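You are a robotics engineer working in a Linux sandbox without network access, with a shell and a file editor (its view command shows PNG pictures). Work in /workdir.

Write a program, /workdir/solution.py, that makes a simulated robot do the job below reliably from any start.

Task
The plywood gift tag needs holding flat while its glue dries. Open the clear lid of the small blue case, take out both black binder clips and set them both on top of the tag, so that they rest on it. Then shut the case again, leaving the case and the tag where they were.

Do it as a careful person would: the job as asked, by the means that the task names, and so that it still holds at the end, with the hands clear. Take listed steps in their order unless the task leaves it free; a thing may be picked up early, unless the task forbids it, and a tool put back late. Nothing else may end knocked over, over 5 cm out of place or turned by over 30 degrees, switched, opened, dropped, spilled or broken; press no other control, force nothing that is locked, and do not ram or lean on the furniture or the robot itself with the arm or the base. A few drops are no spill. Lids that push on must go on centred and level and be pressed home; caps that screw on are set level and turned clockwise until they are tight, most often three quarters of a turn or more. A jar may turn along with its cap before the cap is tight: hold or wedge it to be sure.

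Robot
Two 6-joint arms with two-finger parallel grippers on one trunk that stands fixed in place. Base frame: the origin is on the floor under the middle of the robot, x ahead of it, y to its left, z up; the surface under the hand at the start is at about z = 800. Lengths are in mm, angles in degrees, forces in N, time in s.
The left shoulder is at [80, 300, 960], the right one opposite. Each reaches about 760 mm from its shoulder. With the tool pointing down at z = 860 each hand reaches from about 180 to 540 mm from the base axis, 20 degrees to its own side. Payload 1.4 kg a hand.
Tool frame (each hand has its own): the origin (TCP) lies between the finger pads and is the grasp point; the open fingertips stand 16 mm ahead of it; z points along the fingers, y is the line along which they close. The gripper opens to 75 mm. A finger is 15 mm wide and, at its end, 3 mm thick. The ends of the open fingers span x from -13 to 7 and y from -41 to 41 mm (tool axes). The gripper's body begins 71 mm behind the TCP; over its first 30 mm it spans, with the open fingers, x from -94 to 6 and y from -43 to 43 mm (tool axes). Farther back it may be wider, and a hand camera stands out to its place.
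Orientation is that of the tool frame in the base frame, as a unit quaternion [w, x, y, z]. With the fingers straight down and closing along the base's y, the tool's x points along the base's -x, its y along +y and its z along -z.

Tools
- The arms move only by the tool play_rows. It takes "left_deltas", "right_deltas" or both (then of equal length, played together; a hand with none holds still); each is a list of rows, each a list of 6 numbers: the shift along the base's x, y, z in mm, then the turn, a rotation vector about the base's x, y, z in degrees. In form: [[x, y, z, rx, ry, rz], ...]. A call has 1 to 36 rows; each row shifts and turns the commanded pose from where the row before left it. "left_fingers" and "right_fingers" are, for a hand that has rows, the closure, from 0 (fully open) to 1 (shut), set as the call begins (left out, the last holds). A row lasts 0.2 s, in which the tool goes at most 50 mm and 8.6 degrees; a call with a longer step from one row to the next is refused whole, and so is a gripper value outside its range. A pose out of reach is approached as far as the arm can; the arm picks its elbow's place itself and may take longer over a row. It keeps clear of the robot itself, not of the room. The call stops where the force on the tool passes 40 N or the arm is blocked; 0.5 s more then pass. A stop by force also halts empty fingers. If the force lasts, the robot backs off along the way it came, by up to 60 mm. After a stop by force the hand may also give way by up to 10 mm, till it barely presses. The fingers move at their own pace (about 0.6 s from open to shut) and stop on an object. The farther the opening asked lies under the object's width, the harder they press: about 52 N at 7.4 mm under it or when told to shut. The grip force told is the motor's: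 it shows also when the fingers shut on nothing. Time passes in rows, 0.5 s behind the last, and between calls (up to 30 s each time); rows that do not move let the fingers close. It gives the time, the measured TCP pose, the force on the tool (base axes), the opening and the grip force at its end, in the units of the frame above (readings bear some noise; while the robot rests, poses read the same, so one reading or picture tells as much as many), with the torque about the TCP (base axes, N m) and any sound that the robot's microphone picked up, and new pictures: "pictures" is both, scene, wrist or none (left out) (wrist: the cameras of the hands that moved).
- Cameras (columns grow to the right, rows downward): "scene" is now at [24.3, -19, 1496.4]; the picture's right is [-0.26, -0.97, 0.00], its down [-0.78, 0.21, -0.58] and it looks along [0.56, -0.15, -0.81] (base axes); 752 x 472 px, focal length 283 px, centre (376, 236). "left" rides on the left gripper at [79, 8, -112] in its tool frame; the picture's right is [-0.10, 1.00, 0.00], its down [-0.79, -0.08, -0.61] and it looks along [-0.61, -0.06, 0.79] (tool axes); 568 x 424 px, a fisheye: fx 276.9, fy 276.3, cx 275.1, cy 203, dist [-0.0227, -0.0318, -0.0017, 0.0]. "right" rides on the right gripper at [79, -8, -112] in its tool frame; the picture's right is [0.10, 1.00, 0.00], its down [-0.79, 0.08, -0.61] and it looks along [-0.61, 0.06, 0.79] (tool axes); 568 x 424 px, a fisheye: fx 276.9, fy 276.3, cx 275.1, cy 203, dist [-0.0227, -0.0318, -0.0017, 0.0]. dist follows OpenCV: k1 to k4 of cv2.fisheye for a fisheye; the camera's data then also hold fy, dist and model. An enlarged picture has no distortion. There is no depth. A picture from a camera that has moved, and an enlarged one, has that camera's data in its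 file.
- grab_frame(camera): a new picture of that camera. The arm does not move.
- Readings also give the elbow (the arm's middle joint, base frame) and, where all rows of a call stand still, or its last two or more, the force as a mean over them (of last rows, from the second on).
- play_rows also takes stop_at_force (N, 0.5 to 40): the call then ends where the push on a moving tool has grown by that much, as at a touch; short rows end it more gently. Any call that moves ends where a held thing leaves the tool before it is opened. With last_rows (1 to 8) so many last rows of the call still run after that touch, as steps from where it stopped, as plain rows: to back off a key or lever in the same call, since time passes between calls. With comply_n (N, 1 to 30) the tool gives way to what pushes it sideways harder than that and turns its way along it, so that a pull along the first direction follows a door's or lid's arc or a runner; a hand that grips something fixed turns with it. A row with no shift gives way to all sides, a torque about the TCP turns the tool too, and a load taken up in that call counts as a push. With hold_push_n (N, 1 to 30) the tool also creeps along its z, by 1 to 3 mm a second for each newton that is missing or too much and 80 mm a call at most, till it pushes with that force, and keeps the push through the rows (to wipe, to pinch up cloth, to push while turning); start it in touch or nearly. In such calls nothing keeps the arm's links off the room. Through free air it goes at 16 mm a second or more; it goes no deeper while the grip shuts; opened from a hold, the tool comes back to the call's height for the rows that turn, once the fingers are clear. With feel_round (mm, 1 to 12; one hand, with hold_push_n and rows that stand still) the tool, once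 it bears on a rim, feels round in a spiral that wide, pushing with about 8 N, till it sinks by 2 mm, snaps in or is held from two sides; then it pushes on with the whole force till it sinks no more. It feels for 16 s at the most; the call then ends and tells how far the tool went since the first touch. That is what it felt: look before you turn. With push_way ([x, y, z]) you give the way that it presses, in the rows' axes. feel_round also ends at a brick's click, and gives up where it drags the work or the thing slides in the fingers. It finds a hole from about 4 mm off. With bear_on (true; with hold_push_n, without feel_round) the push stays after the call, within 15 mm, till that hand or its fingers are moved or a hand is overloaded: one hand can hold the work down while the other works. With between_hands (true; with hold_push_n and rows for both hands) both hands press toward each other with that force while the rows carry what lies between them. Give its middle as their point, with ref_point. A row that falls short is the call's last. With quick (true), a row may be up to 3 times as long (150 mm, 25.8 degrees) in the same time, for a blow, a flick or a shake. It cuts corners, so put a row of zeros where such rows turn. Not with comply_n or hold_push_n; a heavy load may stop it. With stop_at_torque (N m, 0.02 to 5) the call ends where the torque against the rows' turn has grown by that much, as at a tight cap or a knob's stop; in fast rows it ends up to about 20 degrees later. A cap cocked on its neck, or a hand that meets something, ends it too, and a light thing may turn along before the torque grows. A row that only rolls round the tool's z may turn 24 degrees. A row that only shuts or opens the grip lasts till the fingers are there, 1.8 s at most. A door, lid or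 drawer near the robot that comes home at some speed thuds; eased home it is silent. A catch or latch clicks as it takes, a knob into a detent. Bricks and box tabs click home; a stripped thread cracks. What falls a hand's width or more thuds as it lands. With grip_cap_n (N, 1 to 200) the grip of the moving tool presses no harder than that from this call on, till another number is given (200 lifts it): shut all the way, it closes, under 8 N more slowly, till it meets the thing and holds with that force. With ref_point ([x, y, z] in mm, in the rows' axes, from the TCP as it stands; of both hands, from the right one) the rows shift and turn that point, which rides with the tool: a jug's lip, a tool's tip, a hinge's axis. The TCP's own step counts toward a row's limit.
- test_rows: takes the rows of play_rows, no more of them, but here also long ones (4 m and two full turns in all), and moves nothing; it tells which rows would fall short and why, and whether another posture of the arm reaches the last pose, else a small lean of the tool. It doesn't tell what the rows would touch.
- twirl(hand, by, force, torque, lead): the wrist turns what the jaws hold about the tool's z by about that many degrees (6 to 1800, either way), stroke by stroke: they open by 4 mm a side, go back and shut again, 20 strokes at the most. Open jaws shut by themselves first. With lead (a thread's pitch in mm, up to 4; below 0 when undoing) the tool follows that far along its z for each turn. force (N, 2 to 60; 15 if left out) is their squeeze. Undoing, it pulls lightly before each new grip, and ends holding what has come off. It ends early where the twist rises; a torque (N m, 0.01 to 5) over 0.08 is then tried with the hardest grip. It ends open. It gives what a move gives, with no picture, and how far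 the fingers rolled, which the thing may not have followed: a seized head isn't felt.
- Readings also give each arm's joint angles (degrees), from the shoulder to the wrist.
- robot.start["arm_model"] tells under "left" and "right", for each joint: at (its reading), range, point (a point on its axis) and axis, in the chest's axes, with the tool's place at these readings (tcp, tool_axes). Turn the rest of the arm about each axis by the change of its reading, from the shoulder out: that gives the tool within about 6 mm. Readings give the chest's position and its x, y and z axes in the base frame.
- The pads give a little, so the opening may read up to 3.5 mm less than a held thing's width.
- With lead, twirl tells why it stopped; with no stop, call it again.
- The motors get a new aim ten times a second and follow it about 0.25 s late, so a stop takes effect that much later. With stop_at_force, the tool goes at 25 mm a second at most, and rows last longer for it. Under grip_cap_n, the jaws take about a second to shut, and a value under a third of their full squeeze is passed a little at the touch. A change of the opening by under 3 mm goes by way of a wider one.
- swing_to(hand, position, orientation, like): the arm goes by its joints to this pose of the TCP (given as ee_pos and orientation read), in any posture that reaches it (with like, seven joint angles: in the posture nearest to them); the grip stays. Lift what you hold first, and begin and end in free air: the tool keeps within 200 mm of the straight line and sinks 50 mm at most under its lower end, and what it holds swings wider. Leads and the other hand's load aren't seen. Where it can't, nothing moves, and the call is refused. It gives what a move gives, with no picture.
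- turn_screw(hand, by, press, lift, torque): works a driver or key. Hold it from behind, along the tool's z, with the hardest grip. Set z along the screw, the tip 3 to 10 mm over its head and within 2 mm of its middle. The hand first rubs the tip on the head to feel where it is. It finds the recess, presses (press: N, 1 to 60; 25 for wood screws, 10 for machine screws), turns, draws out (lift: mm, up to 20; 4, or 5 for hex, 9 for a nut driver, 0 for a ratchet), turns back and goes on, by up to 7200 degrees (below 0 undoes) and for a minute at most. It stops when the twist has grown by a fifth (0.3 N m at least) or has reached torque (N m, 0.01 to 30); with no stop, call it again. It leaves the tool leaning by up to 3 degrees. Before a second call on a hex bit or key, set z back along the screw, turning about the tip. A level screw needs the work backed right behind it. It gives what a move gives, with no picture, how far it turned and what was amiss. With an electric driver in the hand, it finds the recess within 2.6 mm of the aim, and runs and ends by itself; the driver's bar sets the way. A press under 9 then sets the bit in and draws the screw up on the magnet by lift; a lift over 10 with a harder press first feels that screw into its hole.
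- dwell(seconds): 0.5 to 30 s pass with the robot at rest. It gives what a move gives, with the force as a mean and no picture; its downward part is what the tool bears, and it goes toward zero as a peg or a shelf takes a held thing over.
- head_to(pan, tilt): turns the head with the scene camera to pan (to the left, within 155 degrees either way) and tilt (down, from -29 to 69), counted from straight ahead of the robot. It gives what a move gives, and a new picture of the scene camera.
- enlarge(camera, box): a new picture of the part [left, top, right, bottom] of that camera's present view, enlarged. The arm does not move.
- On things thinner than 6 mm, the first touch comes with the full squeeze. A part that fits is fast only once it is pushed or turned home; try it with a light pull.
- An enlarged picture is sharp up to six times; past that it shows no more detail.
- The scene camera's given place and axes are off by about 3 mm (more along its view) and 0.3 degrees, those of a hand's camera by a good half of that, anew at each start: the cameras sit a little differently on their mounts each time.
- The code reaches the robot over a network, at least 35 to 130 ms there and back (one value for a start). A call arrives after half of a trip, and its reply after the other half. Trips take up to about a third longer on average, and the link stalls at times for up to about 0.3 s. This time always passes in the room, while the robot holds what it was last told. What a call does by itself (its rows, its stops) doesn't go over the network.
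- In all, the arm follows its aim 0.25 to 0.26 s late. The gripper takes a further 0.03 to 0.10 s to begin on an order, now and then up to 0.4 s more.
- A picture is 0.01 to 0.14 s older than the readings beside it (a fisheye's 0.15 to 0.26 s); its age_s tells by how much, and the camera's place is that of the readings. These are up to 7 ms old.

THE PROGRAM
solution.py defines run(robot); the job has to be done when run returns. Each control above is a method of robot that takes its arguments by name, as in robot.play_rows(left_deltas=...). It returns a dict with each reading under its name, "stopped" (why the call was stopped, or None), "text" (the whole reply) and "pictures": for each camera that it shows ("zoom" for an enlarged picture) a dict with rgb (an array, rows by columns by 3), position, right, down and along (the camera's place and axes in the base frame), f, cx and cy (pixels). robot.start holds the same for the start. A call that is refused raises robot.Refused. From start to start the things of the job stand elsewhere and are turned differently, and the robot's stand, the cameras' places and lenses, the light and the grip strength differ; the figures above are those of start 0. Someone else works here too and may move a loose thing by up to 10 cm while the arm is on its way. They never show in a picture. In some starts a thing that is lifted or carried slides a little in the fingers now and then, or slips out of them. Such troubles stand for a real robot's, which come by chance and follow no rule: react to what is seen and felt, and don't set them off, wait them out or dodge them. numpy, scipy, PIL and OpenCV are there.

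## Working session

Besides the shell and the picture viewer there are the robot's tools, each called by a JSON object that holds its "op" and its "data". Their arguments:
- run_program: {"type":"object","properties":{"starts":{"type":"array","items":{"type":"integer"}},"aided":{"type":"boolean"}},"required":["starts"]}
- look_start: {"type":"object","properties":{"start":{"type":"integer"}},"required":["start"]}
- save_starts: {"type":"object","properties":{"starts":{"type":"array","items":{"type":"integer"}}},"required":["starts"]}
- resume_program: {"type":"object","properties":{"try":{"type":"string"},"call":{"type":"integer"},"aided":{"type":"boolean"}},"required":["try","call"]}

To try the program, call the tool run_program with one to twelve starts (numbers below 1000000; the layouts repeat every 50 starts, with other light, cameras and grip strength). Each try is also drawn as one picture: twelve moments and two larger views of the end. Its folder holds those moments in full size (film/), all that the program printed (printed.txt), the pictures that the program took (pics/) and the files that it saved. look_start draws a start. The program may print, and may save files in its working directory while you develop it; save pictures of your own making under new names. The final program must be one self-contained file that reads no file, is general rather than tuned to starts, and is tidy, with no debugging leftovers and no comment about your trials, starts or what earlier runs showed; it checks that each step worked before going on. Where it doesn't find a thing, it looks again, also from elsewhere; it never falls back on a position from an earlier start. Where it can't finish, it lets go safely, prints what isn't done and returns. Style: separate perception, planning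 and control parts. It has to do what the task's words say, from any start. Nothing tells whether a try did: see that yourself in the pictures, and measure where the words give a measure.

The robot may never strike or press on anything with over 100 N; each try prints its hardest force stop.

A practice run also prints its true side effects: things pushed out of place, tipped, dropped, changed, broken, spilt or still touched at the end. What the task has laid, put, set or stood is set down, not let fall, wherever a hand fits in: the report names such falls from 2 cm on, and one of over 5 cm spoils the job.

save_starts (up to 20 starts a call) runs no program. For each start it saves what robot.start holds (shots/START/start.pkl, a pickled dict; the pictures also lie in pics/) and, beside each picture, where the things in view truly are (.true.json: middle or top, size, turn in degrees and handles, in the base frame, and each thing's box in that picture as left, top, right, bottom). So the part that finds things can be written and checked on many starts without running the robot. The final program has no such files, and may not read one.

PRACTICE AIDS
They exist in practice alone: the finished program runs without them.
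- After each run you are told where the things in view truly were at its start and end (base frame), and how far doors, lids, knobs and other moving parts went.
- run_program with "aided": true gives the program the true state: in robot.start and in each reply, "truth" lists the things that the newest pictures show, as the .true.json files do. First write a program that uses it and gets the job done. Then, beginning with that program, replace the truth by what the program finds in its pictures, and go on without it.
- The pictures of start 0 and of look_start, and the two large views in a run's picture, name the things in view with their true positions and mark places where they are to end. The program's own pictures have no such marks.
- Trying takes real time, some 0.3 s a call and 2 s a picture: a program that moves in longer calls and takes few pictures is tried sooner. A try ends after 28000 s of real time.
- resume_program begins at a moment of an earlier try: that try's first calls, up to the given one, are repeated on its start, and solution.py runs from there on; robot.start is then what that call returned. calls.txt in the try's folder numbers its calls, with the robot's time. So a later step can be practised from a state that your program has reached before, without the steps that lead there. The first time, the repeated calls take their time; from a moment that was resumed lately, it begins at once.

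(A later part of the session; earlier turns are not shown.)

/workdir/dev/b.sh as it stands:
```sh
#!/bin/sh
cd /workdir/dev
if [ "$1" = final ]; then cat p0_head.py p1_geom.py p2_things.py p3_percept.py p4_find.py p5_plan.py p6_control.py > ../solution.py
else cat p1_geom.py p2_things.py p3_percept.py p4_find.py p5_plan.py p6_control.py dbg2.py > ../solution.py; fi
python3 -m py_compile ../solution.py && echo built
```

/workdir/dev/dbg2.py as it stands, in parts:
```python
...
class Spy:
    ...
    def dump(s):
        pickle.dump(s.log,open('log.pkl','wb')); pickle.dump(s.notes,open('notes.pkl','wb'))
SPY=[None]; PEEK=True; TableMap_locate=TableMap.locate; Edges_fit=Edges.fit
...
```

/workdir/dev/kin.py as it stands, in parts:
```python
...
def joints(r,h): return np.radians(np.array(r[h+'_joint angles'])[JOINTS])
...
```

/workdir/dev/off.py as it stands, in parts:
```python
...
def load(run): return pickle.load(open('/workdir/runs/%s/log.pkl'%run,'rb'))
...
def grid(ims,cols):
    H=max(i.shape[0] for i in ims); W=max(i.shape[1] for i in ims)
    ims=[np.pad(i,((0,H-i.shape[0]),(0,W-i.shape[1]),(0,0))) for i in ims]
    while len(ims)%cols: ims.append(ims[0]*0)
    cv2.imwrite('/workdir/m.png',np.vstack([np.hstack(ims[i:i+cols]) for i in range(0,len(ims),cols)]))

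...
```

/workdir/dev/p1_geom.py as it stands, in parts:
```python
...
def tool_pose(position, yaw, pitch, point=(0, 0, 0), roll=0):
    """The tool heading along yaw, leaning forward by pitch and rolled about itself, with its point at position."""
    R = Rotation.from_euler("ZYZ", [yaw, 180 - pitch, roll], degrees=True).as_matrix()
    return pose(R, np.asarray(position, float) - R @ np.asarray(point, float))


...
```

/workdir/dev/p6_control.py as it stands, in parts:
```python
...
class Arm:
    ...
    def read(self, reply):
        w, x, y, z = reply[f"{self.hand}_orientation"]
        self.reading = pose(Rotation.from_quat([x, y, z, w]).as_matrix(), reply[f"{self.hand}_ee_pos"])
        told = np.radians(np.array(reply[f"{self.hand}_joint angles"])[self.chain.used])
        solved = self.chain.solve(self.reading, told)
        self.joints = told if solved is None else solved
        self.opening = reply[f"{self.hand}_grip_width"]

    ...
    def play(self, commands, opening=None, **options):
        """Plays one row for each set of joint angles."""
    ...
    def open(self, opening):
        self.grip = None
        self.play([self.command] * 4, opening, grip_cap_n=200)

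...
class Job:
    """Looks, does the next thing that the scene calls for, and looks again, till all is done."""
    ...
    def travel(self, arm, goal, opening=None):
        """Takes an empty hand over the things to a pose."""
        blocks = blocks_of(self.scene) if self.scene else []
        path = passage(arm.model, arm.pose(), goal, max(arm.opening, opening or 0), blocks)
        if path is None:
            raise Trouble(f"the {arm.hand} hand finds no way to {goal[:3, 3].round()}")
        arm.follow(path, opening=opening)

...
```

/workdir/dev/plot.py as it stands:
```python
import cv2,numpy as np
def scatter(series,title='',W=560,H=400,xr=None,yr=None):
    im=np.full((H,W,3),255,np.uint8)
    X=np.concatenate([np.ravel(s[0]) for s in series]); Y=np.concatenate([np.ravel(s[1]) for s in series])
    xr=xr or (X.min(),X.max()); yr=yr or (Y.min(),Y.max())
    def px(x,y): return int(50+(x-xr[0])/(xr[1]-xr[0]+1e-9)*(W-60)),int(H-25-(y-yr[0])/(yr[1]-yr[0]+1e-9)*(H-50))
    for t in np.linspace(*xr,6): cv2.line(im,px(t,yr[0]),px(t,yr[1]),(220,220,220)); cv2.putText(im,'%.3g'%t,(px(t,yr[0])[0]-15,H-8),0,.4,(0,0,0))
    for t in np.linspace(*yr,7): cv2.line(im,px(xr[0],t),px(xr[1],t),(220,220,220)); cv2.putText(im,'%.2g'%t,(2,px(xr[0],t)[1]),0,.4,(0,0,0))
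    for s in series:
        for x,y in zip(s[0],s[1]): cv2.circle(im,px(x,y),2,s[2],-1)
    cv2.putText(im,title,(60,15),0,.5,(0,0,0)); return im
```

{"op": "run_program", "data": {"starts": [7,3,12], "aided": true}}

```text
start 7: the program ran to its end; ended at 207 s after 100 calls; force stops 0; side effects: none; picture: runs/018_start7/film.png
truly, at the start (base frame, mm): clip case lid middle [484.0, 50.0, 831.0], turned to -0.0 degrees (shut 0.0, open 120.0); binder clip middle [485.0, 75.0, 811.0], turned -85.0 degrees; plywood gift tag middle [511.0, -111.0, 801.0], turned -37.0 degrees; binder clip middle [485.0, 25.0, 811.0], turned -85.0 degrees; clip case middle [485.0, 50.0, 815.0], turned -90.0 degrees; stamps drawer middle [548.0, 315.0, 618.0], slid to 0.0 (shut 0.0, open 340.0); embosser crank middle [707.0, 275.0, 870.0], turned to 0.0 degrees (shut 0.0, open 360.0); grey ink pad lid middle [629.0, -522.0, 820.0], turned 2.0 degrees; grey ink pad middle [629.0, -522.0, 814.0], turned 2.0 degrees; masking tape strip middle [742.0, -374.0, 813.0], turned -90.0 degrees; card panel middle [767.0, -266.0, 810.0], its own corners [[696.0, -213.0, 810.0], [698.0, -322.0, 810.0], [839.0, -319.0, 810.0], [837.0, -210.0, 810.0]], 100% lying open; inks drawer middle [548.0, 315.0, 514.0], slid to 0.0 (shut 0.0, open 340.0); stamping press middle [798.0, -290.0, 812.0], turned -90.0 degrees; scrap paper sheet middle [798.0, -288.0, 809.0], its own corners [[689.0, -206.0, 809.0], [690.0, -371.0, 809.0], [907.0, -370.0, 809.0], [906.0, -204.0, 809.0]], 100% lying open; lilac ink pad middle [759.0, -104.0, 814.0], turned -105.0 degrees; glass craft mat middle [808.0, -344.0, 802.0], turned -90.0 degrees
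truly, at the end (base frame, mm): clip case lid middle [485.0, 53.0, 831.0], turned to -0.0 degrees (shut 0.0, open 120.0); binder clip middle [501.0, -99.0, 811.0], turned -80.0 degrees; plywood gift tag middle [511.0, -111.0, 801.0], turned -37.0 degrees; binder clip middle [532.0, -124.0, 811.0], turned -35.0 degrees; grey ink pad lid middle [629.0, -522.0, 820.0], turned 2.0 degrees; grey ink pad middle [629.0, -522.0, 814.0], turned 2.0 degrees; stamps drawer middle [548.0, 315.0, 618.0], slid to 0.0 (shut 0.0, open 340.0); clip case middle [486.0, 53.0, 815.0], turned -89.0 degrees; embosser crank middle [707.0, 275.0, 870.0], turned to 0.0 degrees (shut 0.0, open 360.0); masking tape strip middle [742.0, -374.0, 813.0], turned -90.0 degrees; card panel middle [767.0, -266.0, 810.0], its own corners [[696.0, -213.0, 810.0], [698.0, -322.0, 810.0], [839.0, -319.0, 810.0], [837.0, -210.0, 810.0]], 100% lying open; inks drawer middle [548.0, 315.0, 514.0], slid to 0.0 (shut 0.0, open 340.0); background stamp middle [770.0, -513.0, 817.0], turned -89.0 degrees
truly, parts that move: clip case lid turns from 0 (shut) to 120 (open) degrees: -0 at the start, -0 to 105.2 on the way, -0 at the end; stamps drawer slides from 0 (shut) to 340 (open) mm: 0 at the start, 0 to 0 on the way, 0 at the end; embosser crank turns from 0 (shut) to 360 (open) degrees: 0 at the start, 0 to 0 on the way, 0 at the end; inks drawer slides from 0 (shut) to 340 (open) mm: 0 at the start, 0 to 0 on the way, 0 at the end; embossing folder leaf turns from 0 (shut) to 112 (open) degrees: -0 at the start, -0 to -0 on the way, -0 at the end; embosser platform slides from 0 (shut) to 252 (open) mm: 0 at the start, 0 to 0 on the way, 0 at the end
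Done: both clips rest on the tag and the case is shut.

start 3: the program ran to its end; ended at 276 s after 135 calls; force stops 0; side effects: none; picture: runs/018_start3/film.png
truly, at the start (base frame, mm): clip case lid middle [434.0, 100.0, 831.0], turned to -0.0 degrees (shut 0.0, open 120.0); binder clip middle [435.0, 125.0, 811.0], turned -85.0 degrees; plywood gift tag middle [479.0, -23.0, 801.0], turned 60.0 degrees; binder clip middle [435.0, 75.0, 811.0], turned -85.0 degrees; clip case middle [435.0, 100.0, 815.0], turned -90.0 degrees; grey ink pad lid middle [579.0, -472.0, 820.0], turned 2.0 degrees; grey ink pad middle [579.0, -472.0, 814.0], turned 2.0 degrees; embosser crank middle [657.0, 325.0, 870.0], turned to 0.0 degrees (shut 0.0, open 360.0); stamps drawer middle [498.0, 365.0, 618.0], slid to 0.0 (shut 0.0, open 340.0); masking tape strip middle [692.0, -324.0, 813.0], turned -90.0 degrees; card panel middle [717.0, -216.0, 810.0], its own corners [[646.0, -163.0, 810.0], [648.0, -272.0, 810.0], [789.0, -269.0, 810.0], [787.0, -160.0, 810.0]], 100% lying open; scrap paper sheet middle [748.0, -238.0, 809.0], its own corners [[639.0, -156.0, 809.0], [640.0, -321.0, 809.0], [857.0, -320.0, 809.0], [856.0, -154.0, 809.0]], 100% lying open; stamping press middle [748.0, -240.0, 812.0], turned -90.0 degrees; background stamp middle [720.0, -463.0, 817.0], turned -89.0 degrees; glass craft mat middle [758.0, -294.0, 802.0], turned -90.0 degrees; stamping press lid middle [749.0, -446.0, 812.0], turned to 181.0 degrees (shut 0.0, open 181.0)
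truly, at the end (base frame, mm): clip case lid middle [436.0, 102.0, 831.0], turned to -0.0 degrees (shut 0.0, open 120.0); binder clip middle [467.0, -40.0, 811.0], turned -103.0 degrees; plywood gift tag middle [479.0, -23.0, 801.0], turned 60.0 degrees; binder clip middle [492.0, -6.0, 811.0], turned -11.0 degrees; grey ink pad lid middle [579.0, -472.0, 820.0], turned 2.0 degrees; grey ink pad middle [579.0, -472.0, 814.0], turned 2.0 degrees; embosser crank middle [657.0, 325.0, 870.0], turned to 0.0 degrees (shut 0.0, open 360.0); clip case middle [437.0, 102.0, 815.0], turned -89.0 degrees; stamps drawer middle [498.0, 365.0, 618.0], slid to 0.0 (shut 0.0, open 340.0); masking tape strip middle [692.0, -324.0, 813.0], turned -90.0 degrees; background stamp middle [720.0, -463.0, 817.0], turned -89.0 degrees; card panel middle [717.0, -216.0, 810.0], its own corners [[646.0, -163.0, 810.0], [648.0, -272.0, 810.0], [789.0, -269.0, 810.0], [787.0, -160.0, 810.0]], 100% lying open; stamping press lid middle [749.0, -446.0, 812.0], turned to 181.0 degrees (shut 0.0, open 181.0); foam pad middle [749.0, -455.0, 807.0], its own corners [[636.0, -377.0, 807.0], [644.0, -543.0, 806.0], [862.0, -532.0, 807.0], [854.0, -367.0, 807.0]], 100% lying open; inks drawer middle [498.0, 365.0, 514.0], slid to 0.0 (shut 0.0, open 340.0); glass craft mat middle [758.0, -294.0, 802.0], turned -90.0 degrees
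truly, parts that move: clip case lid turns from 0 (shut) to 120 (open) degrees: -0 at the start, -0 to 106.8 on the way, -0 at the end; embosser crank turns from 0 (shut) to 360 (open) degrees: 0 at the start, 0 to 0 on the way, 0 at the end; stamps drawer slides from 0 (shut) to 340 (open) mm: 0 at the start, 0 to 0 on the way, 0 at the end; stamping press lid turns from 0 (shut) to 181 (open) degrees: 181 at the start, 181 to 181 on the way, 181 at the end; inks drawer slides from 0 (shut) to 340 (open) mm: 0 at the start, 0 to 0 on the way, 0 at the end; embossing folder leaf turns from 0 (shut) to 112 (open) degrees: -0 at the start, -0 to -0 on the way, -0 at the end; embosser platform slides from 0 (shut) to 252 (open) mm: 0 at the start, 0 to 0 on the way, 0 at the end
Done: both clips rest on the tag and the case is shut.

start 12: the program ran to its end; ended at 201 s after 96 calls; force stops 0; side effects: none; picture: runs/018_start12/film.png
truly, at the start (base frame, mm): clip case lid middle [434.0, 100.0, 831.0], turned to -0.0 degrees (shut 0.0, open 120.0); binder clip middle [435.0, 125.0, 811.0], turned -85.0 degrees; plywood gift tag middle [354.0, -186.0, 801.0], turned 116.0 degrees; binder clip middle [435.0, 75.0, 811.0], turned -85.0 degrees; clip case middle [435.0, 100.0, 815.0], turned -90.0 degrees; grey ink pad lid middle [579.0, -472.0, 820.0], turned 2.0 degrees; grey ink pad middle [579.0, -472.0, 814.0], turned 2.0 degrees; embosser crank middle [657.0, 325.0, 870.0], turned to 0.0 degrees (shut 0.0, open 360.0); stamps drawer middle [498.0, 365.0, 618.0], slid to 0.0 (shut 0.0, open 340.0); masking tape strip middle [692.0, -324.0, 813.0], turned -90.0 degrees; card panel middle [717.0, -216.0, 810.0], its own corners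 [[646.0, -163.0, 810.0], [648.0, -272.0, 810.0], [789.0, -269.0, 810.0], [787.0, -160.0, 810.0]], 100% lying open; scrap paper sheet middle [748.0, -238.0, 809.0], its own corners [[639.0, -156.0, 809.0], [640.0, -321.0, 809.0], [857.0, -320.0, 809.0], [856.0, -154.0, 809.0]], 100% lying open; stamping press middle [748.0, -240.0, 812.0], turned -90.0 degrees; background stamp middle [720.0, -463.0, 817.0], turned -89.0 degrees; glass craft mat middle [758.0, -294.0, 802.0], turned -90.0 degrees; stamping press lid middle [749.0, -446.0, 812.0], turned to 181.0 degrees (shut 0.0, open 181.0)
truly, at the end (base frame, mm): clip case lid middle [438.0, 100.0, 831.0], turned to -0.0 degrees (shut 0.0, open 120.0); binder clip middle [346.0, -158.0, 811.0], turned -66.0 degrees; plywood gift tag middle [354.0, -186.0, 801.0], turned 116.0 degrees; binder clip middle [364.0, -203.0, 811.0], turned -63.0 degrees; grey ink pad lid middle [579.0, -472.0, 820.0], turned 2.0 degrees; grey ink pad middle [579.0, -472.0, 814.0], turned 2.0 degrees; embosser crank middle [657.0, 325.0, 870.0], turned to 0.0 degrees (shut 0.0, open 360.0); clip case middle [439.0, 100.0, 815.0], turned -89.0 degrees; stamps drawer middle [498.0, 365.0, 618.0], slid to 0.0 (shut 0.0, open 340.0); masking tape strip middle [692.0, -324.0, 813.0], turned -90.0 degrees; background stamp middle [720.0, -463.0, 817.0], turned -89.0 degrees; card panel middle [717.0, -216.0, 810.0], its own corners [[646.0, -163.0, 810.0], [648.0, -272.0, 810.0], [789.0, -269.0, 810.0], [787.0, -160.0, 810.0]], 100% lying open; stamping press lid middle [749.0, -446.0, 812.0], turned to 181.0 degrees (shut 0.0, open 181.0); foam pad middle [749.0, -455.0, 807.0], its own corners [[636.0, -377.0, 807.0], [644.0, -543.0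, 806.0], [862.0, -532.0, 807.0], [854.0, -367.0, 807.0]], 100% lying open; inks drawer middle [498.0, 365.0, 514.0], slid to 0.0 (shut 0.0, open 340.0); glass craft mat middle [758.0, -294.0, 802.0], turned -90.0 degrees
truly, parts that move: clip case lid turns from 0 (shut) to 120 (open) degrees: -0 at the start, -0 to 105.8 on the way, -0 at the end; embosser crank turns from 0 (shut) to 360 (open) degrees: 0 at the start, 0 to 0 on the way, 0 at the end; stamps drawer slides from 0 (shut) to 340 (open) mm: 0 at the start, 0 to 0 on the way, 0 at the end; stamping press lid turns from 0 (shut) to 181 (open) degrees: 181 at the start, 181 to 181 on the way, 181 at the end; inks drawer slides from 0 (shut) to 340 (open) mm: 0 at the start, 0 to 0 on the way, 0 at the end; embossing folder leaf turns from 0 (shut) to 112 (open) degrees: -0 at the start, -0 to -0 on the way, -0 at the end; embosser platform slides from 0 (shut) to 252 (open) mm: 0 at the start, 0 to 0 on the way, 0 at the end
Done: both clips rest on the tag and the case is shut.
```

```bash
cd /workdir; python3 dev/sm.py 018 | cut -c1-300; grep -h -E "PEEK|examine" runs/018*/say.txt | cut -c1-150
```

```text
018_start12 l60:0>105 [R20/0 r3.0 y26 s7.0] [R25/0 r5.7 y25 s6.5] l25:0>72 l30:0>0 <#92 heard: thud> <#96 t200 Done: both clips rest on the tag and the case is shut.>
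    min: loc 141.00 case 0.66 clip 0.39 tag 0.60 | scene tag 0.60 clip2 0.65 clip3max 0.27 | settle max 2.1
018_start3 l60:0>105 [L20/0 r3.1 y0 relay] [R20/0 r33.9 y79 s3.9] [L20/0 r7.5 y0 relay] [L20/0 r33.9 y-10 s4.1] l25:0>72 l30:0>0 <#135 t276 Done: both clips rest on the tag and the case is shut.>
    min: loc 125.00 case 0.62 clip 0.58 tag 0.77 | scene tag 0.52 clip2 0.60 clip3max 0.42 | settle max 5.4
018_start7 l60:0>105 [R20/0 r3.2 y53 s7.0] [R25/0 r5.9 y12 s8.2] l35:0>72 l30:0>0 <#100 t207 Done: both clips rest on the tag and the case is shut.>
    min: loc 121.00 case 0.65 clip 0.36 tag 0.71 | scene tag 0.59 clip2 0.70 clip3max 0.29 | settle max 3.3
#12 t7 examine 0.7s case [430.6  98.1 800.    0.2] lid 0.0 tag [ 350.2 -189.3  800.   -64. ] clips ['[431.4 122.6 802.    5.1]', '[431.6  72.4 802.   
#23 t44 examine 0.7s case [431.1  98.  800.    0.2] lid 108.0 tag [ 350.2 -189.3  800.   -64. ] clips ['[432.   72.2 802.    4.1]', '[431.8 122.3 802.
     PEEK place [ 362.9 -202.9  803.    25.7]
     PEEK before n=206 model [ 342.  -213.1  822.6 -154.1] seen-model [ 0.9 -1.   0.4] clip [ 363.5 -203.6  803.    26.5] 0.57
     PEEK opened n=218 model [ 341.8 -213.2  822.4 -154.1] seen-model [ 0.9 -0.9  0.4] clip [ 360.2 -205.4  803.    27.6] 0.56
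     PEEK lifted n=199 model [ 343.8 -213.1  855.6 -154.1] seen-model [-0.  -0.4  0.2] clip [ 360.1 -204.9  803.    28.1] 0.67
#48 t88 examine 0.6s case [431.2  98.2 800.    0.2] lid 108.0 tag [ 349.9 -189.5  800.   -64.6] clips ['[ 360.2 -205.3  803.    25.7]', '[431.9 122.6 
     PEEK place [ 342.4 -160.7  803.    25.7]
     PEEK before n=146 model [ 319.6 -171.9  821.8 -154. ] seen-model [ 1.1 -0.7  0.3] clip [ 342.4 -161.2  803.    26.3] 0.54
     PEEK opened n=141 model [ 319.5 -171.7  821.4 -154. ] seen-model [ 1.2 -0.8  0.4] clip [ 342.1 -160.5  803.    24.3] 0.59
     PEEK lifted n=158 model [ 320.3 -170.9  854.9 -153.9] seen-model [ 0.4 -1.2  0.2] clip [ 342.6 -160.2  803.    25.2] 0.58
#71 t133 examine 0.7s case [431.   98.2 800.    0.2] lid 108.5 tag [ 349.9 -189.5  800.   -64.4] clips ['[ 342.3 -160.2  803.    24. ]', '[ 360.2 -205
#81 t161 examine 0.7s case [431.2  98.2 800.    0.2] lid 72.5 tag [ 349.9 -189.3  800.   -64.8] clips ['[ 342.3 -160.3  803.    24. ]', '[ 360.2 -205.
#96 t200 examine 0.7s case [434.6  98.6 800.    1. ] lid 0.0 tag [ 349.9 -189.3  800.   -64.8] clips ['[ 342.4 -160.2  803.    24. ]', '[ 360.1 -205.3
#12 t6 examine 1.0s case [431.3  99.3 800.   -0. ] lid 0.0 tag [ 474.8  -24.   800.  -120.4] clips ['[432.6 124.3 802.    4.2]', '[432.4  74.1 802.   
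#24 t48 examine 0.9s case [432.2  98.8 800.    0.3] lid 107.0 tag [ 474.8  -24.   800.  -120.4] clips ['[433.6  73.7 802.    5.1]', '[433.2 123.6 802.
     PEEK place [380. -20. 800.   0.]
     PEEK before n=237 model [ 355.8  -20.3  820.5 -179.9] seen-model [ 0.3  0.3 -0.3] clip [382.5 -20.3 800.    2.1] 0.58
     PEEK opened n=223 model [ 356.   -20.5  819.3 -179.9] seen-model [ 0.1  0.4 -0.4] clip [379.3 -20.8 800.    1.5] 0.67
     PEEK lifted n=246 model [ 355.6  -20.8  850.  -179.9] seen-model [-0.3  0.4 -0.4] clip [379.4 -20.1 800.    2.4] 0.69
#44 t89 examine 0.8s case [432.2  99.1 800.    0.1] lid 107.0 tag [ 474.8  -23.8  800.  -120.2] clips ['[379.1 -20.7 800.    0.9]', '[433.1 123.6 802.
     PEEK place [492.4  -1.9 803.   80. ]
     PEEK before n=195 model [483.3 -26.  821.6 -99.9] seen-model [ 1.5 -2.1  0.4] clip [488.6  -5.8 803.   79.1] 0.48
     PEEK opened n=166 model [483.3 -25.9 821.8 -99.7] seen-model [ 1.5 -2.1  0.1] clip [488.7  -5.4 803.   78.5] 0.52
     PEEK lifted n=158 model [482.2 -26.2 851.3 -99.7] seen-model [ 1.2 -1.8 -1. ] clip [488.7  -5.5 803.   77.1] 0.72
#68 t131 examine 1.1s case [431.5  99.8 800.    0.6] lid 108.8 tag [ 474.8  -24.   800.  -120.4] clips ['[488.1  -5.7 803.   78.9]', '[432.3 124.5 802
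     PEEK place [380. -20. 800.   0.]
     PEEK before n=242 model [ 356.2  -19.9  819.5 -180. ] seen-model [-0.1  0.5  0.1] clip [380.  -19.7 800.    0.2] 0.67
     PEEK opened n=230 model [ 356.3  -19.7  819.4 -179.8] seen-model [-0.2 -0.4  0.2] clip [379.  -20.3 800.    0.4] 0.66
     PEEK lifted n=259 model [ 356.1  -19.6  850.8 -179.8] seen-model [-0.4 -0.2 -0.2] clip [379.1 -19.8 800.    1.5] 0.69
#89 t170 examine 1.0s case [431.5  99.8 800.    0.6] lid 109.0 tag [ 475.  -24.  800. -120.] clips ['[378.8 -20.4 800.    0. ]', '[488.   -5.7 803.   
     PEEK place [465.7 -41.3 803.  -11.2]
     PEEK before n=229 model [443.2 -36.8 823.8 169. ] seen-model [ 0.1 -0.3  0.3] clip [471.9 -42.9 803.  -13.1] 0.48
     PEEK opened n=214 model [441.8 -35.9 819.8 168.6] seen-model [0.1 0.  0.1] clip [464.  -41.3 803.  -13.3] 0.55
     PEEK lifted n=224 model [441.4 -35.2 851.9 168.6] seen-model [-0.1  0.3 -2. ] clip [464.7 -40.3 803.  -11.8] 0.60
#109 t208 examine 1.2s case [431.5  99.9 800.    0.6] lid 108.5 tag [ 474.9  -24.   800.  -120.1] clips ['[488.2  -5.6 803.   78.5]', '[464.1 -40.9 80
#120 t237 examine 1.2s case [431.4  99.8 800.    0.6] lid 72.0 tag [ 474.9  -24.   800.  -120. ] clips ['[488.1  -5.6 803.   78.7]', '[464.2 -41.  803
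#135 t276 examine 1.3s case [433.6 101.7 800.    1. ] lid 0.0 tag [ 474.9  -24.   800.  -120. ] clips ['[488.3  -5.7 803.   78.5]', '[464.2 -40.9 803.
#12 t6 examine 1.5s case [486.3  52.1 800.   -0.1] lid 0.0 tag [ 511.4 -108.9  800.   143. ] clips ['[487.7  27.  802.    4.1]', '[487.9  77.1 802.   
#23 t47 examine 1.5s case [486.7  52.  800.   -0.1] lid 107.0 tag [ 511.4 -108.9  800.   143.2] clips ['[488.1  26.8 802.    4.1]', '[488.1  76.8 802.
     PEEK place [ 535.4 -119.7  803.    53.1]
     PEEK before n=258 model [ 520.7 -138.2  820.  -126.6] seen-model [ 0.3 -0.4  0.4] clip [ 533.7 -121.9  803.    57. ] 0.37
     PEEK opened n=257 model [ 519.8 -139.2  820.2 -126.8] seen-model [-0.2  0.1  0.4] clip [ 532.3 -121.7  803.    55.2] 0.41
     PEEK lifted n=218 model [ 520.1 -139.5  849.  -127. ] seen-model [-0.2  0.2  0.1] clip [ 533.4 -121.4  803.    54.6] 0.61
#51 t94 examine 1.4s case [486.8  52.2 800.   -0.2] lid 107.0 tag [ 511.2 -108.9  800.   142.7] clips ['[ 532.4 -121.2  803.    54.5]', '[488.   76.9 
     PEEK place [503.9 -96.6 803.   11.3]
     PEEK before n=269 model [ 479.3 -101.4  821.1 -168.6] seen-model [ 1.  -1.3  1. ] clip [502.9 -98.8 803.   11.3] 0.58
     PEEK opened n=265 model [ 479.8 -100.8  821.4 -168.5] seen-model [ 1.1 -1.6  0.7] clip [502.4 -96.4 803.   10.5] 0.61
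     PEEK lifted n=231 model [ 479.7 -100.8  850.4 -168.5] seen-model [ 1.1 -2.  -0.1] clip [502.6 -97.3 803.    9.1] 0.66
#75 t138 examine 1.3s case [486.8  52.2 800.   -0.2] lid 107.0 tag [ 511.2 -108.9  800.   142.7] clips ['[ 532.5 -121.2  803.    54.5]', '[502.2 -96.1
#88 t171 examine 1.2s case [486.8  52.2 800.   -0.2] lid 71.8 tag [ 511.2 -108.9  800.   143. ] clips ['[ 532.4 -121.2  803.    54.5]', '[502.2 -96.2 
#100 t207 examine 1.2s case [487.4  55.4 800.    0.9] lid 0.0 tag [ 511.2 -109.1  800.   143. ] clips ['[ 532.6 -121.2  803.    54.5]', '[502.1 -96.2 
```

View /workdir/runs/018_start3/film.png

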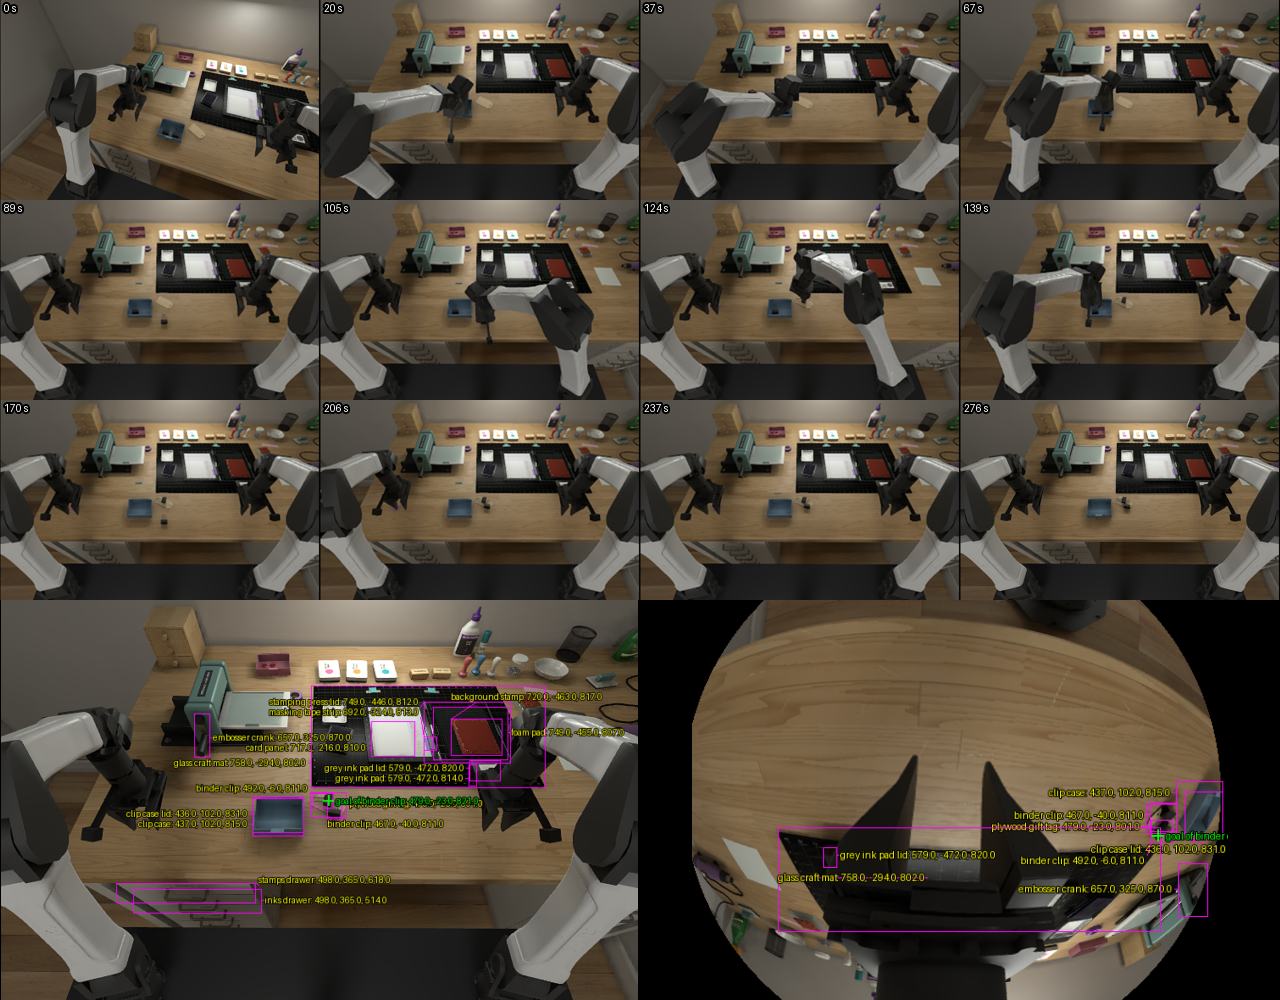

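```bash
cd /workdir; sed -n '/#4[56] /,/#68 /p;/#9[01] /,$p' runs/018_start3/say.txt | cut -c1-170 | grep -v find_clips
```

```text
#45 t89 plan 1.2s Grip(hand='right', pitch=20, heading=0, sag=0.0) room 33.9 to [493.   -1.4 803.   79.8] slack 3.9 bare 176
   #46 t98 follow right 28 to [ 356.1  -21.1  861.6 -179.1] miss [-0.7 -1.8  0.9] rot [-0.3  0.2 -0.1] F [ 0.9 -0.7  1.2] w 41.1
     locate n=240 shift [-1.2 -1.5 -1. ] [-0.8  0.2 -0.1]
     hand fit clip [379.1 -20.7 800.    0.9] -> [379.3 -20.2 800.    2.8] 0.7
   #48 t101 follow right 9 to [ 356.4  -21.3  819.6 -177.2] miss [ 0.   1.5 -1. ] rot [-0.  -0.1  0.5] F [-0.8  0.3  3.4] w 41.1
   #49 t102 settled miss [-0.2  1.3  0.2]
   #50 t105 hold 31.2
   #51 t106 follow right 5 to [ 356.4  -21.3  843.6 -177.2] miss [0.9 0.4 1. ] rot [ 0.3 -0.3 -0.1] F [ 0.3 -0.4 -2.3] w 31.2
   #51 t106 hold 31.2
     sag 0.7 score 0.55 0.1s
   #53 t111 follow right 18 to [ 489.   -24.1  847.3 -100.2] miss [-0.8 -0.1 -0.8] rot [-0.1 -0.1  0.2] F [-6.5 -2.9 -0.9] w 31.2
   #53 t111 hold 31.2
     sag 0.0 score 0.52 0.1s
     locate n=157 shift [-0.2  1.2 -0.8] [ 0.1 -0.5  0.3]
     hand fit tag [ 474.8  -23.8  800.  -120.2] -> [ 474.3  -24.3  800.  -120. ] 0.88
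   #56 t113 follow right 5 to [ 488.5  -24.5  829.6 -100. ] miss [-0.6  1.  -1. ] rot [ 0.1 -0.1  0.1] F [0.  0.3 1.7] w 31.2
   #56 t113 settled miss [-0.6  1.  -1. ]
   #57 t114 follow right 5 to [ 488.5  -24.5  822.6 -100. ] miss [-4.  -3.3 -3.5] rot [-0.7  1.  -0.1] F [2.3 1.5 2. ] w 31.2
   #61 t119 settled miss [5.1 1.5 1. ]
     PEEK place [492.4  -1.9 803.   80. ]
     PEEK before n=195 model [483.3 -26.  821.6 -99.9] seen-model [ 1.5 -2.1  0.4] clip [488.6  -5.8 803.   79.1] 0.48
     PEEK opened n=166 model [483.3 -25.9 821.8 -99.7] seen-model [ 1.5 -2.1  0.1] clip [488.7  -5.4 803.   78.5] 0.52
   #65 t124 follow right 6 to [483.3 -25.9 853.8 -99.7] miss [1.1 0.3 2.5] rot [ 0.1 -0.4 -0.2] F [ 1.2  1.8 -1.4] w 38.1
     PEEK lifted n=158 model [482.2 -26.2 851.3 -99.7] seen-model [ 1.2 -1.8 -1. ] clip [488.7  -5.5 803.   77.1] 0.72
   #67 t131 follow right 29 to [ 360. -380.  900.  180.] miss [ 0.1 -0.8 -0.2] rot [-0.1 -0.1 -0.2] F [ 4.8 -0.8  0.3] w 38.1
     fit_tag [ 474.8  -24.   800.  -120.4] 0.73
#68 t131 examine 1.1s case [431.5  99.8 800.    0.6] lid 108.8 tag [ 474.8  -24.   800.  -120.4] clips ['[488.1  -5.7 803.   78.9]', '[432.3 124.5 802.    5.6]']
#90 t170 plan 0.1s Grip(hand='left', pitch=20, heading=0, sag=0.0) room 33.9 to [466.5 -41.6 803.  -10. ] slack 4.1 bare 165
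   #91 t179 follow left 31 to [ 355.8  -20.4  861.6 -180. ] miss [0.3 1.5 1.7] rot [ 0.2 -0.2  0.1] F [-3.3  4.2 -0.2] w 41.1
     locate n=230 shift [-0.3  0.1  0.3] [0.1 0.  0. ]
     hand fit clip [378.8 -20.4 800.    0. ] -> [379.2 -19.6 800.    2.6] 0.72
   #93 t182 follow left 10 to [ 356.3  -20.6  819.6 -177.4] miss [ 0.1 -1.3  0.4] rot [-0.3  0.1  0. ] F [ 1.2 -1.3  1.5] w 41.1
   #93 t182 settled miss [ 0.1 -1.3  0.4]
   #94 t185 hold 31.2
   #95 t186 follow left 6 to [ 356.3  -20.6  843.6 -177.4] miss [-0.5 -0.8  0.4] rot [-0.2 -0.1  0.1] F [ 0.  -0.6 -2.3] w 31.2
   #95 t186 hold 31.2
     sag 0.0 score 0.53 0.1s
   #97 t189 follow left 11 to [443.9 -37.6 846.6 170. ] miss [ 0.3 -1.   1.3] rot [-0.1  0.1 -0.1] F [ 2.5 -2.9  1.4] w 31.2
   #97 t189 hold 31.2
     sag 0.0 score 0.55 0.1s
     locate n=223 shift [-0.8 -0.7 -0.1] [ 0.2  0.1 -0.2]
     hand fit tag [ 475.  -24.  800. -120.] -> [ 474.5  -23.8  800.  -121.2] 0.77
   #100 t192 follow left 5 to [443.1 -36.8 829.6 168.8] miss [ 0.4  0.2 -0.1] rot [-0.2  0.2 -0.3] F [-3.2  1.6  1.7] w 31.2
   #100 t192 settled miss [ 0.4  0.2 -0.1]
   #101 t193 follow left 4 to [443.1 -36.8 822.6 168.8] miss [-0.   0.  -1.2] rot [-0.   0.4 -0.3] F [-0.3 -0.3  2.5] w 31.2
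   #101 t193 settled miss [-0.   0.  -1.2]
     PEEK place [465.7 -41.3 803.  -11.2]
     PEEK before n=229 model [443.2 -36.8 823.8 169. ] seen-model [ 0.1 -0.3  0.3] clip [471.9 -42.9 803.  -13.1] 0.48
     PEEK opened n=214 model [441.8 -35.9 819.8 168.6] seen-model [0.1 0.  0.1] clip [464.  -41.3 803.  -13.3] 0.55
   #105 t198 follow left 6 to [441.8 -35.9 851.8 168.6] miss [ 0.3 -0.7 -0.1] rot [ 0.1 -0.   0. ] F [ 5.3 -4.6  0. ] w 38.4
     PEEK lifted n=224 model [441.4 -35.2 851.9 168.6] seen-model [-0.1  0.3 -2. ] clip [464.7 -40.3 803.  -11.8] 0.60
   #108 t208 follow left 40 to [ 360.  380.  900. -180.] miss [-0.  -0.6 -0.1] rot [-0.3  0.4 -0.1] F [ 1.2 -0.9  0.2] w 38.4
     fit_tag [ 474.9  -24.   800.  -120.1] 0.54
#109 t208 examine 1.2s case [431.5  99.9 800.    0.6] lid 108.5 tag [ 474.9  -24.   800.  -120.1] clips ['[488.2  -5.6 803.   78.5]', '[464.1 -40.9 803.  -12.5]']
#109 t208 stroke ('left', 25) 0 -> 72 
   #110 t214 follow left 23 to [ 361.5   99.2  883.9 -179.4] miss [ 0.1  1.1 -1.7] rot [0.  0.1 0. ] F [ 2.4 -1.   0. ] w 48.3
     locate n=217 shift [0.1 1.2 0.9] [-0.3 -0.2  0.1]
     hand fit case [431.5  99.9 800.    0.6] -> [432.   99.7 800.    0.7] 0.65
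   #112 t220 follow left 21 to [ 528.8  100.8  945.8 -179.3] miss [ 0.3 -1.6 -2.5] rot [-0.1  0.2 -0.2] F [ 7.4 -4.4  2.7] w 48.3
     locate n=126 shift [-2.3 -1.   0.3] [ 0.   0.1 -0.2]
   #114 t222 follow left 8 to [ 528.8  100.8  913.8 -179.3] miss [ 0.7 -2.  -0.2] rot [-0.1  0.3 -0.1] F [ 5.  -2.6  0.7] w 48.3
   #115 t224 settled miss [ 1.1 -0.1 -0.1]
   #116 t228 follow left 20 to [ 454.5   99.9  921.9 -179.3] miss [-0.5  0.1  1.9] rot [-0.1 -0.1  0.2] F [ 4.9 -1.6  0.7] w 48.3
   #118 t231 follow left 6 to [ 455.    99.8  952.  -179.5] miss [-0.   0.   2.8] rot [ 0.  -0.  -0.1] F [ 0.8  0.2 -2.6] w 48.3
   #119 t237 follow left 26 to [360. 380. 900. 180.] miss [ 0.9 -0.3  0. ] rot [ 0.   0.1 -0.2] F [4.  1.2 0.2] w 48.3
     fit_tag [ 474.9  -24.   800.  -120. ] 0.52
#120 t237 examine 1.2s case [431.4  99.8 800.    0.6] lid 72.0 tag [ 474.9  -24.   800.  -120. ] clips ['[488.1  -5.6 803.   78.7]', '[464.2 -41.  803.  -12.5]']
#120 t237 stroke ('left', 30) 0 -> 0 pinch
   #121 t244 follow left 23 to [ 361.5   99.1  883.9 -179.4] miss [ 1.5  0.9 -1.2] rot [0.3 0.1 0.5] F [ 3.2 -1.9 -0.4] w 48.3
     locate n=228 shift [2.1 0.4 0.3] [-0.   0.1  0.2]
     hand fit case [431.4  99.8 800.    0.6] -> [431.7  99.8 800.    0.8] 0.66
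   #123 t248 follow left 17 to [ 440.8   99.9  968.5 -179.2] miss [-0.1  0.1  2.4] rot [-0.2  0.2 -0.3] F [-3.7  1.7 -2.3] w 48.3
     locate n=125 shift [-1.6 -1.4  0.3] [ 0.  -0.2 -0.3]
   #125 t251 follow left 8 to [ 440.8   99.9  936.5 -179.2] miss [0.2 0.4 1.7] rot [-0.1  0.5 -0.1] F [-0.3  0.2  1.4] w 48.3
   #128 t255 settled miss [ 0.  -0.4  0.2]
   #129 t258 hold 31.8
   #131 t267 follow left 40 to [ 372.    98.9  842.7 -179.2] miss [-1.5  1.7 -3.1] rot [0.1 0.2 0. ] F [0.8 0.6 4. ] w 31.8
   #133 t270 follow left 6 to [ 375.3   96.2  877.4 -178.9] miss [-0.4  1.1 -0.5] rot [0.1 0.2 0. ] F [ 0.4 -0.8 -3. ] w 48.0
   #134 t276 follow left 23 to [360. 380. 900. 180.] miss [ 1.2 -0.4  1.6] rot [-0.4 -0.2 -0.4] F [-4.1 -0.5 -1.2] w 48.0
     fit_tag [ 474.9  -24.   800.  -120. ] 0.54
#135 t276 examine 1.3s case [433.6 101.7 800.    1. ] lid 0.0 tag [ 474.9  -24.   800.  -120. ] clips ['[488.3  -5.7 803.   78.5]', '[464.2 -40.9 803.  -12.4]']
#135 t276 PRINT Done: both clips rest on the tag and the case is shut.
#135 t276 END
```

```bash
cd /workdir/dev; cat > x1.py <<'E'

def run(robot):
    SPY[0]=Spy(robot); job=Job(SPY[0]); arm=job.arms['right']; out=[]
    job.travel(arm,tool_pose((488,-60,920),60,20))
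    base=arm.command.copy(); cur=base.copy()
    def step(j,d,tag,rows=1):
        nonlocal cur
        seq=[]
        for k in range(rows): cur=cur.copy(); cur[j]+=np.radians(d)/rows; seq.append(cur)
        arm.play(seq); out.append((tag,j,cur.copy(),arm.joints.copy()))
    for j in (1,2,3):
        for d,n in ((0.25,10),(-0.25,20),(0.25,20),(-0.25,10)):
            for k in range(n): step(j,d,'fine')
        for d,n in ((-2,5),(2,7),(-2,2)):
            for k in range(n): step(j,d,'coarse',3)
    pickle.dump(out,open('out.pkl','wb'))
E
cat p1_geom.py p2_things.py p3_percept.py p4_find.py p5_plan.py p6_control.py dbg2.py x1.py > ../solution.py
```

```text
(no output)
```

{"op": "run_program", "data": {"starts": [3], "aided": true}}

```text
start 3: the program ran to its end; ended at 194 s after 223 calls; force stops 0; side effects: none; picture: runs/019_start3/film.png
truly, at the start (base frame, mm): clip case lid middle [434.0, 100.0, 831.0], turned to -0.0 degrees (shut 0.0, open 120.0); binder clip middle [435.0, 125.0, 811.0], turned -85.0 degrees; plywood gift tag middle [479.0, -23.0, 801.0], turned 60.0 degrees; binder clip middle [435.0, 75.0, 811.0], turned -85.0 degrees; clip case middle [435.0, 100.0, 815.0], turned -90.0 degrees; grey ink pad lid middle [579.0, -472.0, 820.0], turned 2.0 degrees; grey ink pad middle [579.0, -472.0, 814.0], turned 2.0 degrees; embosser crank middle [657.0, 325.0, 870.0], turned to 0.0 degrees (shut 0.0, open 360.0); stamps drawer middle [498.0, 365.0, 618.0], slid to 0.0 (shut 0.0, open 340.0); masking tape strip middle [692.0, -324.0, 813.0], turned -90.0 degrees; card panel middle [717.0, -216.0, 810.0], its own corners [[646.0, -163.0, 810.0], [648.0, -272.0, 810.0], [789.0, -269.0, 810.0], [787.0, -160.0,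 810.0]], 100% lying open; scrap paper sheet middle [748.0, -238.0, 809.0], its own corners [[639.0, -156.0, 809.0], [640.0, -321.0, 809.0], [857.0, -320.0, 809.0], [856.0, -154.0, 809.0]], 100% lying open; stamping press middle [748.0, -240.0, 812.0], turned -90.0 degrees; background stamp middle [720.0, -463.0, 817.0], turned -89.0 degrees; glass craft mat middle [758.0, -294.0, 802.0], turned -90.0 degrees; stamping press lid middle [749.0, -446.0, 812.0], turned to 181.0 degrees (shut 0.0, open 181.0)
truly, at the end (base frame, mm): clip case lid middle [434.0, 100.0, 831.0], turned to -0.0 degrees (shut 0.0, open 120.0); binder clip middle [435.0, 125.0, 811.0], turned -85.0 degrees; plywood gift tag middle [479.0, -23.0, 801.0], turned 60.0 degrees; binder clip middle [435.0, 75.0, 811.0], turned -85.0 degrees; clip case middle [435.0, 100.0, 815.0], turned -90.0 degrees; lilac ink pad middle [709.0, -54.0, 814.0], turned -105.0 degrees; embosser crank middle [657.0, 325.0, 870.0], turned to 0.0 degrees (shut 0.0, open 360.0); stamps drawer middle [498.0, 365.0, 618.0], slid to 0.0 (shut 0.0, open 340.0); card panel middle [717.0, -216.0, 810.0], its own corners [[646.0, -163.0, 810.0], [648.0, -272.0, 810.0], [789.0, -269.0, 810.0], [787.0, -160.0, 810.0]], 100% lying open; stamping press middle [748.0, -240.0, 812.0], turned -90.0 degrees; scrap paper sheet middle [748.0, -238.0, 809.0], its own corners [[639.0, -156.0, 809.0], [640.0, -321.0, 809.0], [857.0, -320.0, 809.0], [856.0, -154.0, 809.0]], 100% lying open; masking tape strip middle [692.0, -324.0, 813.0], turned -90.0 degrees; lilac ink pad lid middle [828.0, -45.0, 811.0], turned -91.0 degrees; glass craft mat middle [758.0, -294.0, 802.0], turned -90.0 degrees; inks drawer middle [498.0, 365.0, 514.0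], slid to 0.0 (shut 0.0, open 340.0); embossing folder leaf middle [800.0, 199.0, 852.0], turned to -0.0 degrees (shut 0.0, open 112.0)
truly, parts that move: clip case lid turns from 0 (shut) to 120 (open) degrees: -0 at the start, -0 to -0 on the way, -0 at the end; embosser crank turns from 0 (shut) to 360 (open) degrees: 0 at the start, 0 to 0 on the way, 0 at the end; stamps drawer slides from 0 (shut) to 340 (open) mm: 0 at the start, 0 to 0 on the way, 0 at the end; stamping press lid turns from 0 (shut) to 181 (open) degrees: 181 at the start, 181 to 181 on the way, 181 at the end; inks drawer slides from 0 (shut) to 340 (open) mm: 0 at the start, 0 to 0 on the way, 0 at the end; embossing folder leaf turns from 0 (shut) to 112 (open) degrees: -0 at the start, -0 to -0 on the way, -0 at the end; embosser platform slides from 0 (shut) to 252 (open) mm: 0 at the start, 0 to 0 on the way, 0 at the end
```

```bash
cd /workdir/dev; ./b.sh; cat > t36.py <<'E'
exec(open('off.py').read())
from plot import scatter
out=pickle.load(open('../runs/019_start3/out.pkl','rb'))
ims=[]
cols=[(0,0,0),(0,0,255),(0,160,0),(255,0,0)]
for tag in ('fine','coarse'):
  for j in (1,2,3):
    R=[o for o in out if o[0]==tag and o[1]==j]
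    c=np.degrees([o[2] for o in R]); q=np.degrees([o[3] for o in R]); n=np.arange(len(R))
    im=scatter([(n,(c-q)[:,k],cols[k]) for k in (1,2,3)]+[(n,(c[:,j]-c[0,j])/(2.5 if tag=='fine' else 8),(180,180,180))],'%s joint %d (red 1, green 2, blue 3)'%(tag,j),yr=(-1.5,1.5)); ims.append(im)
grid(ims,3)
E
python3 t36.py
```

```text
built
```

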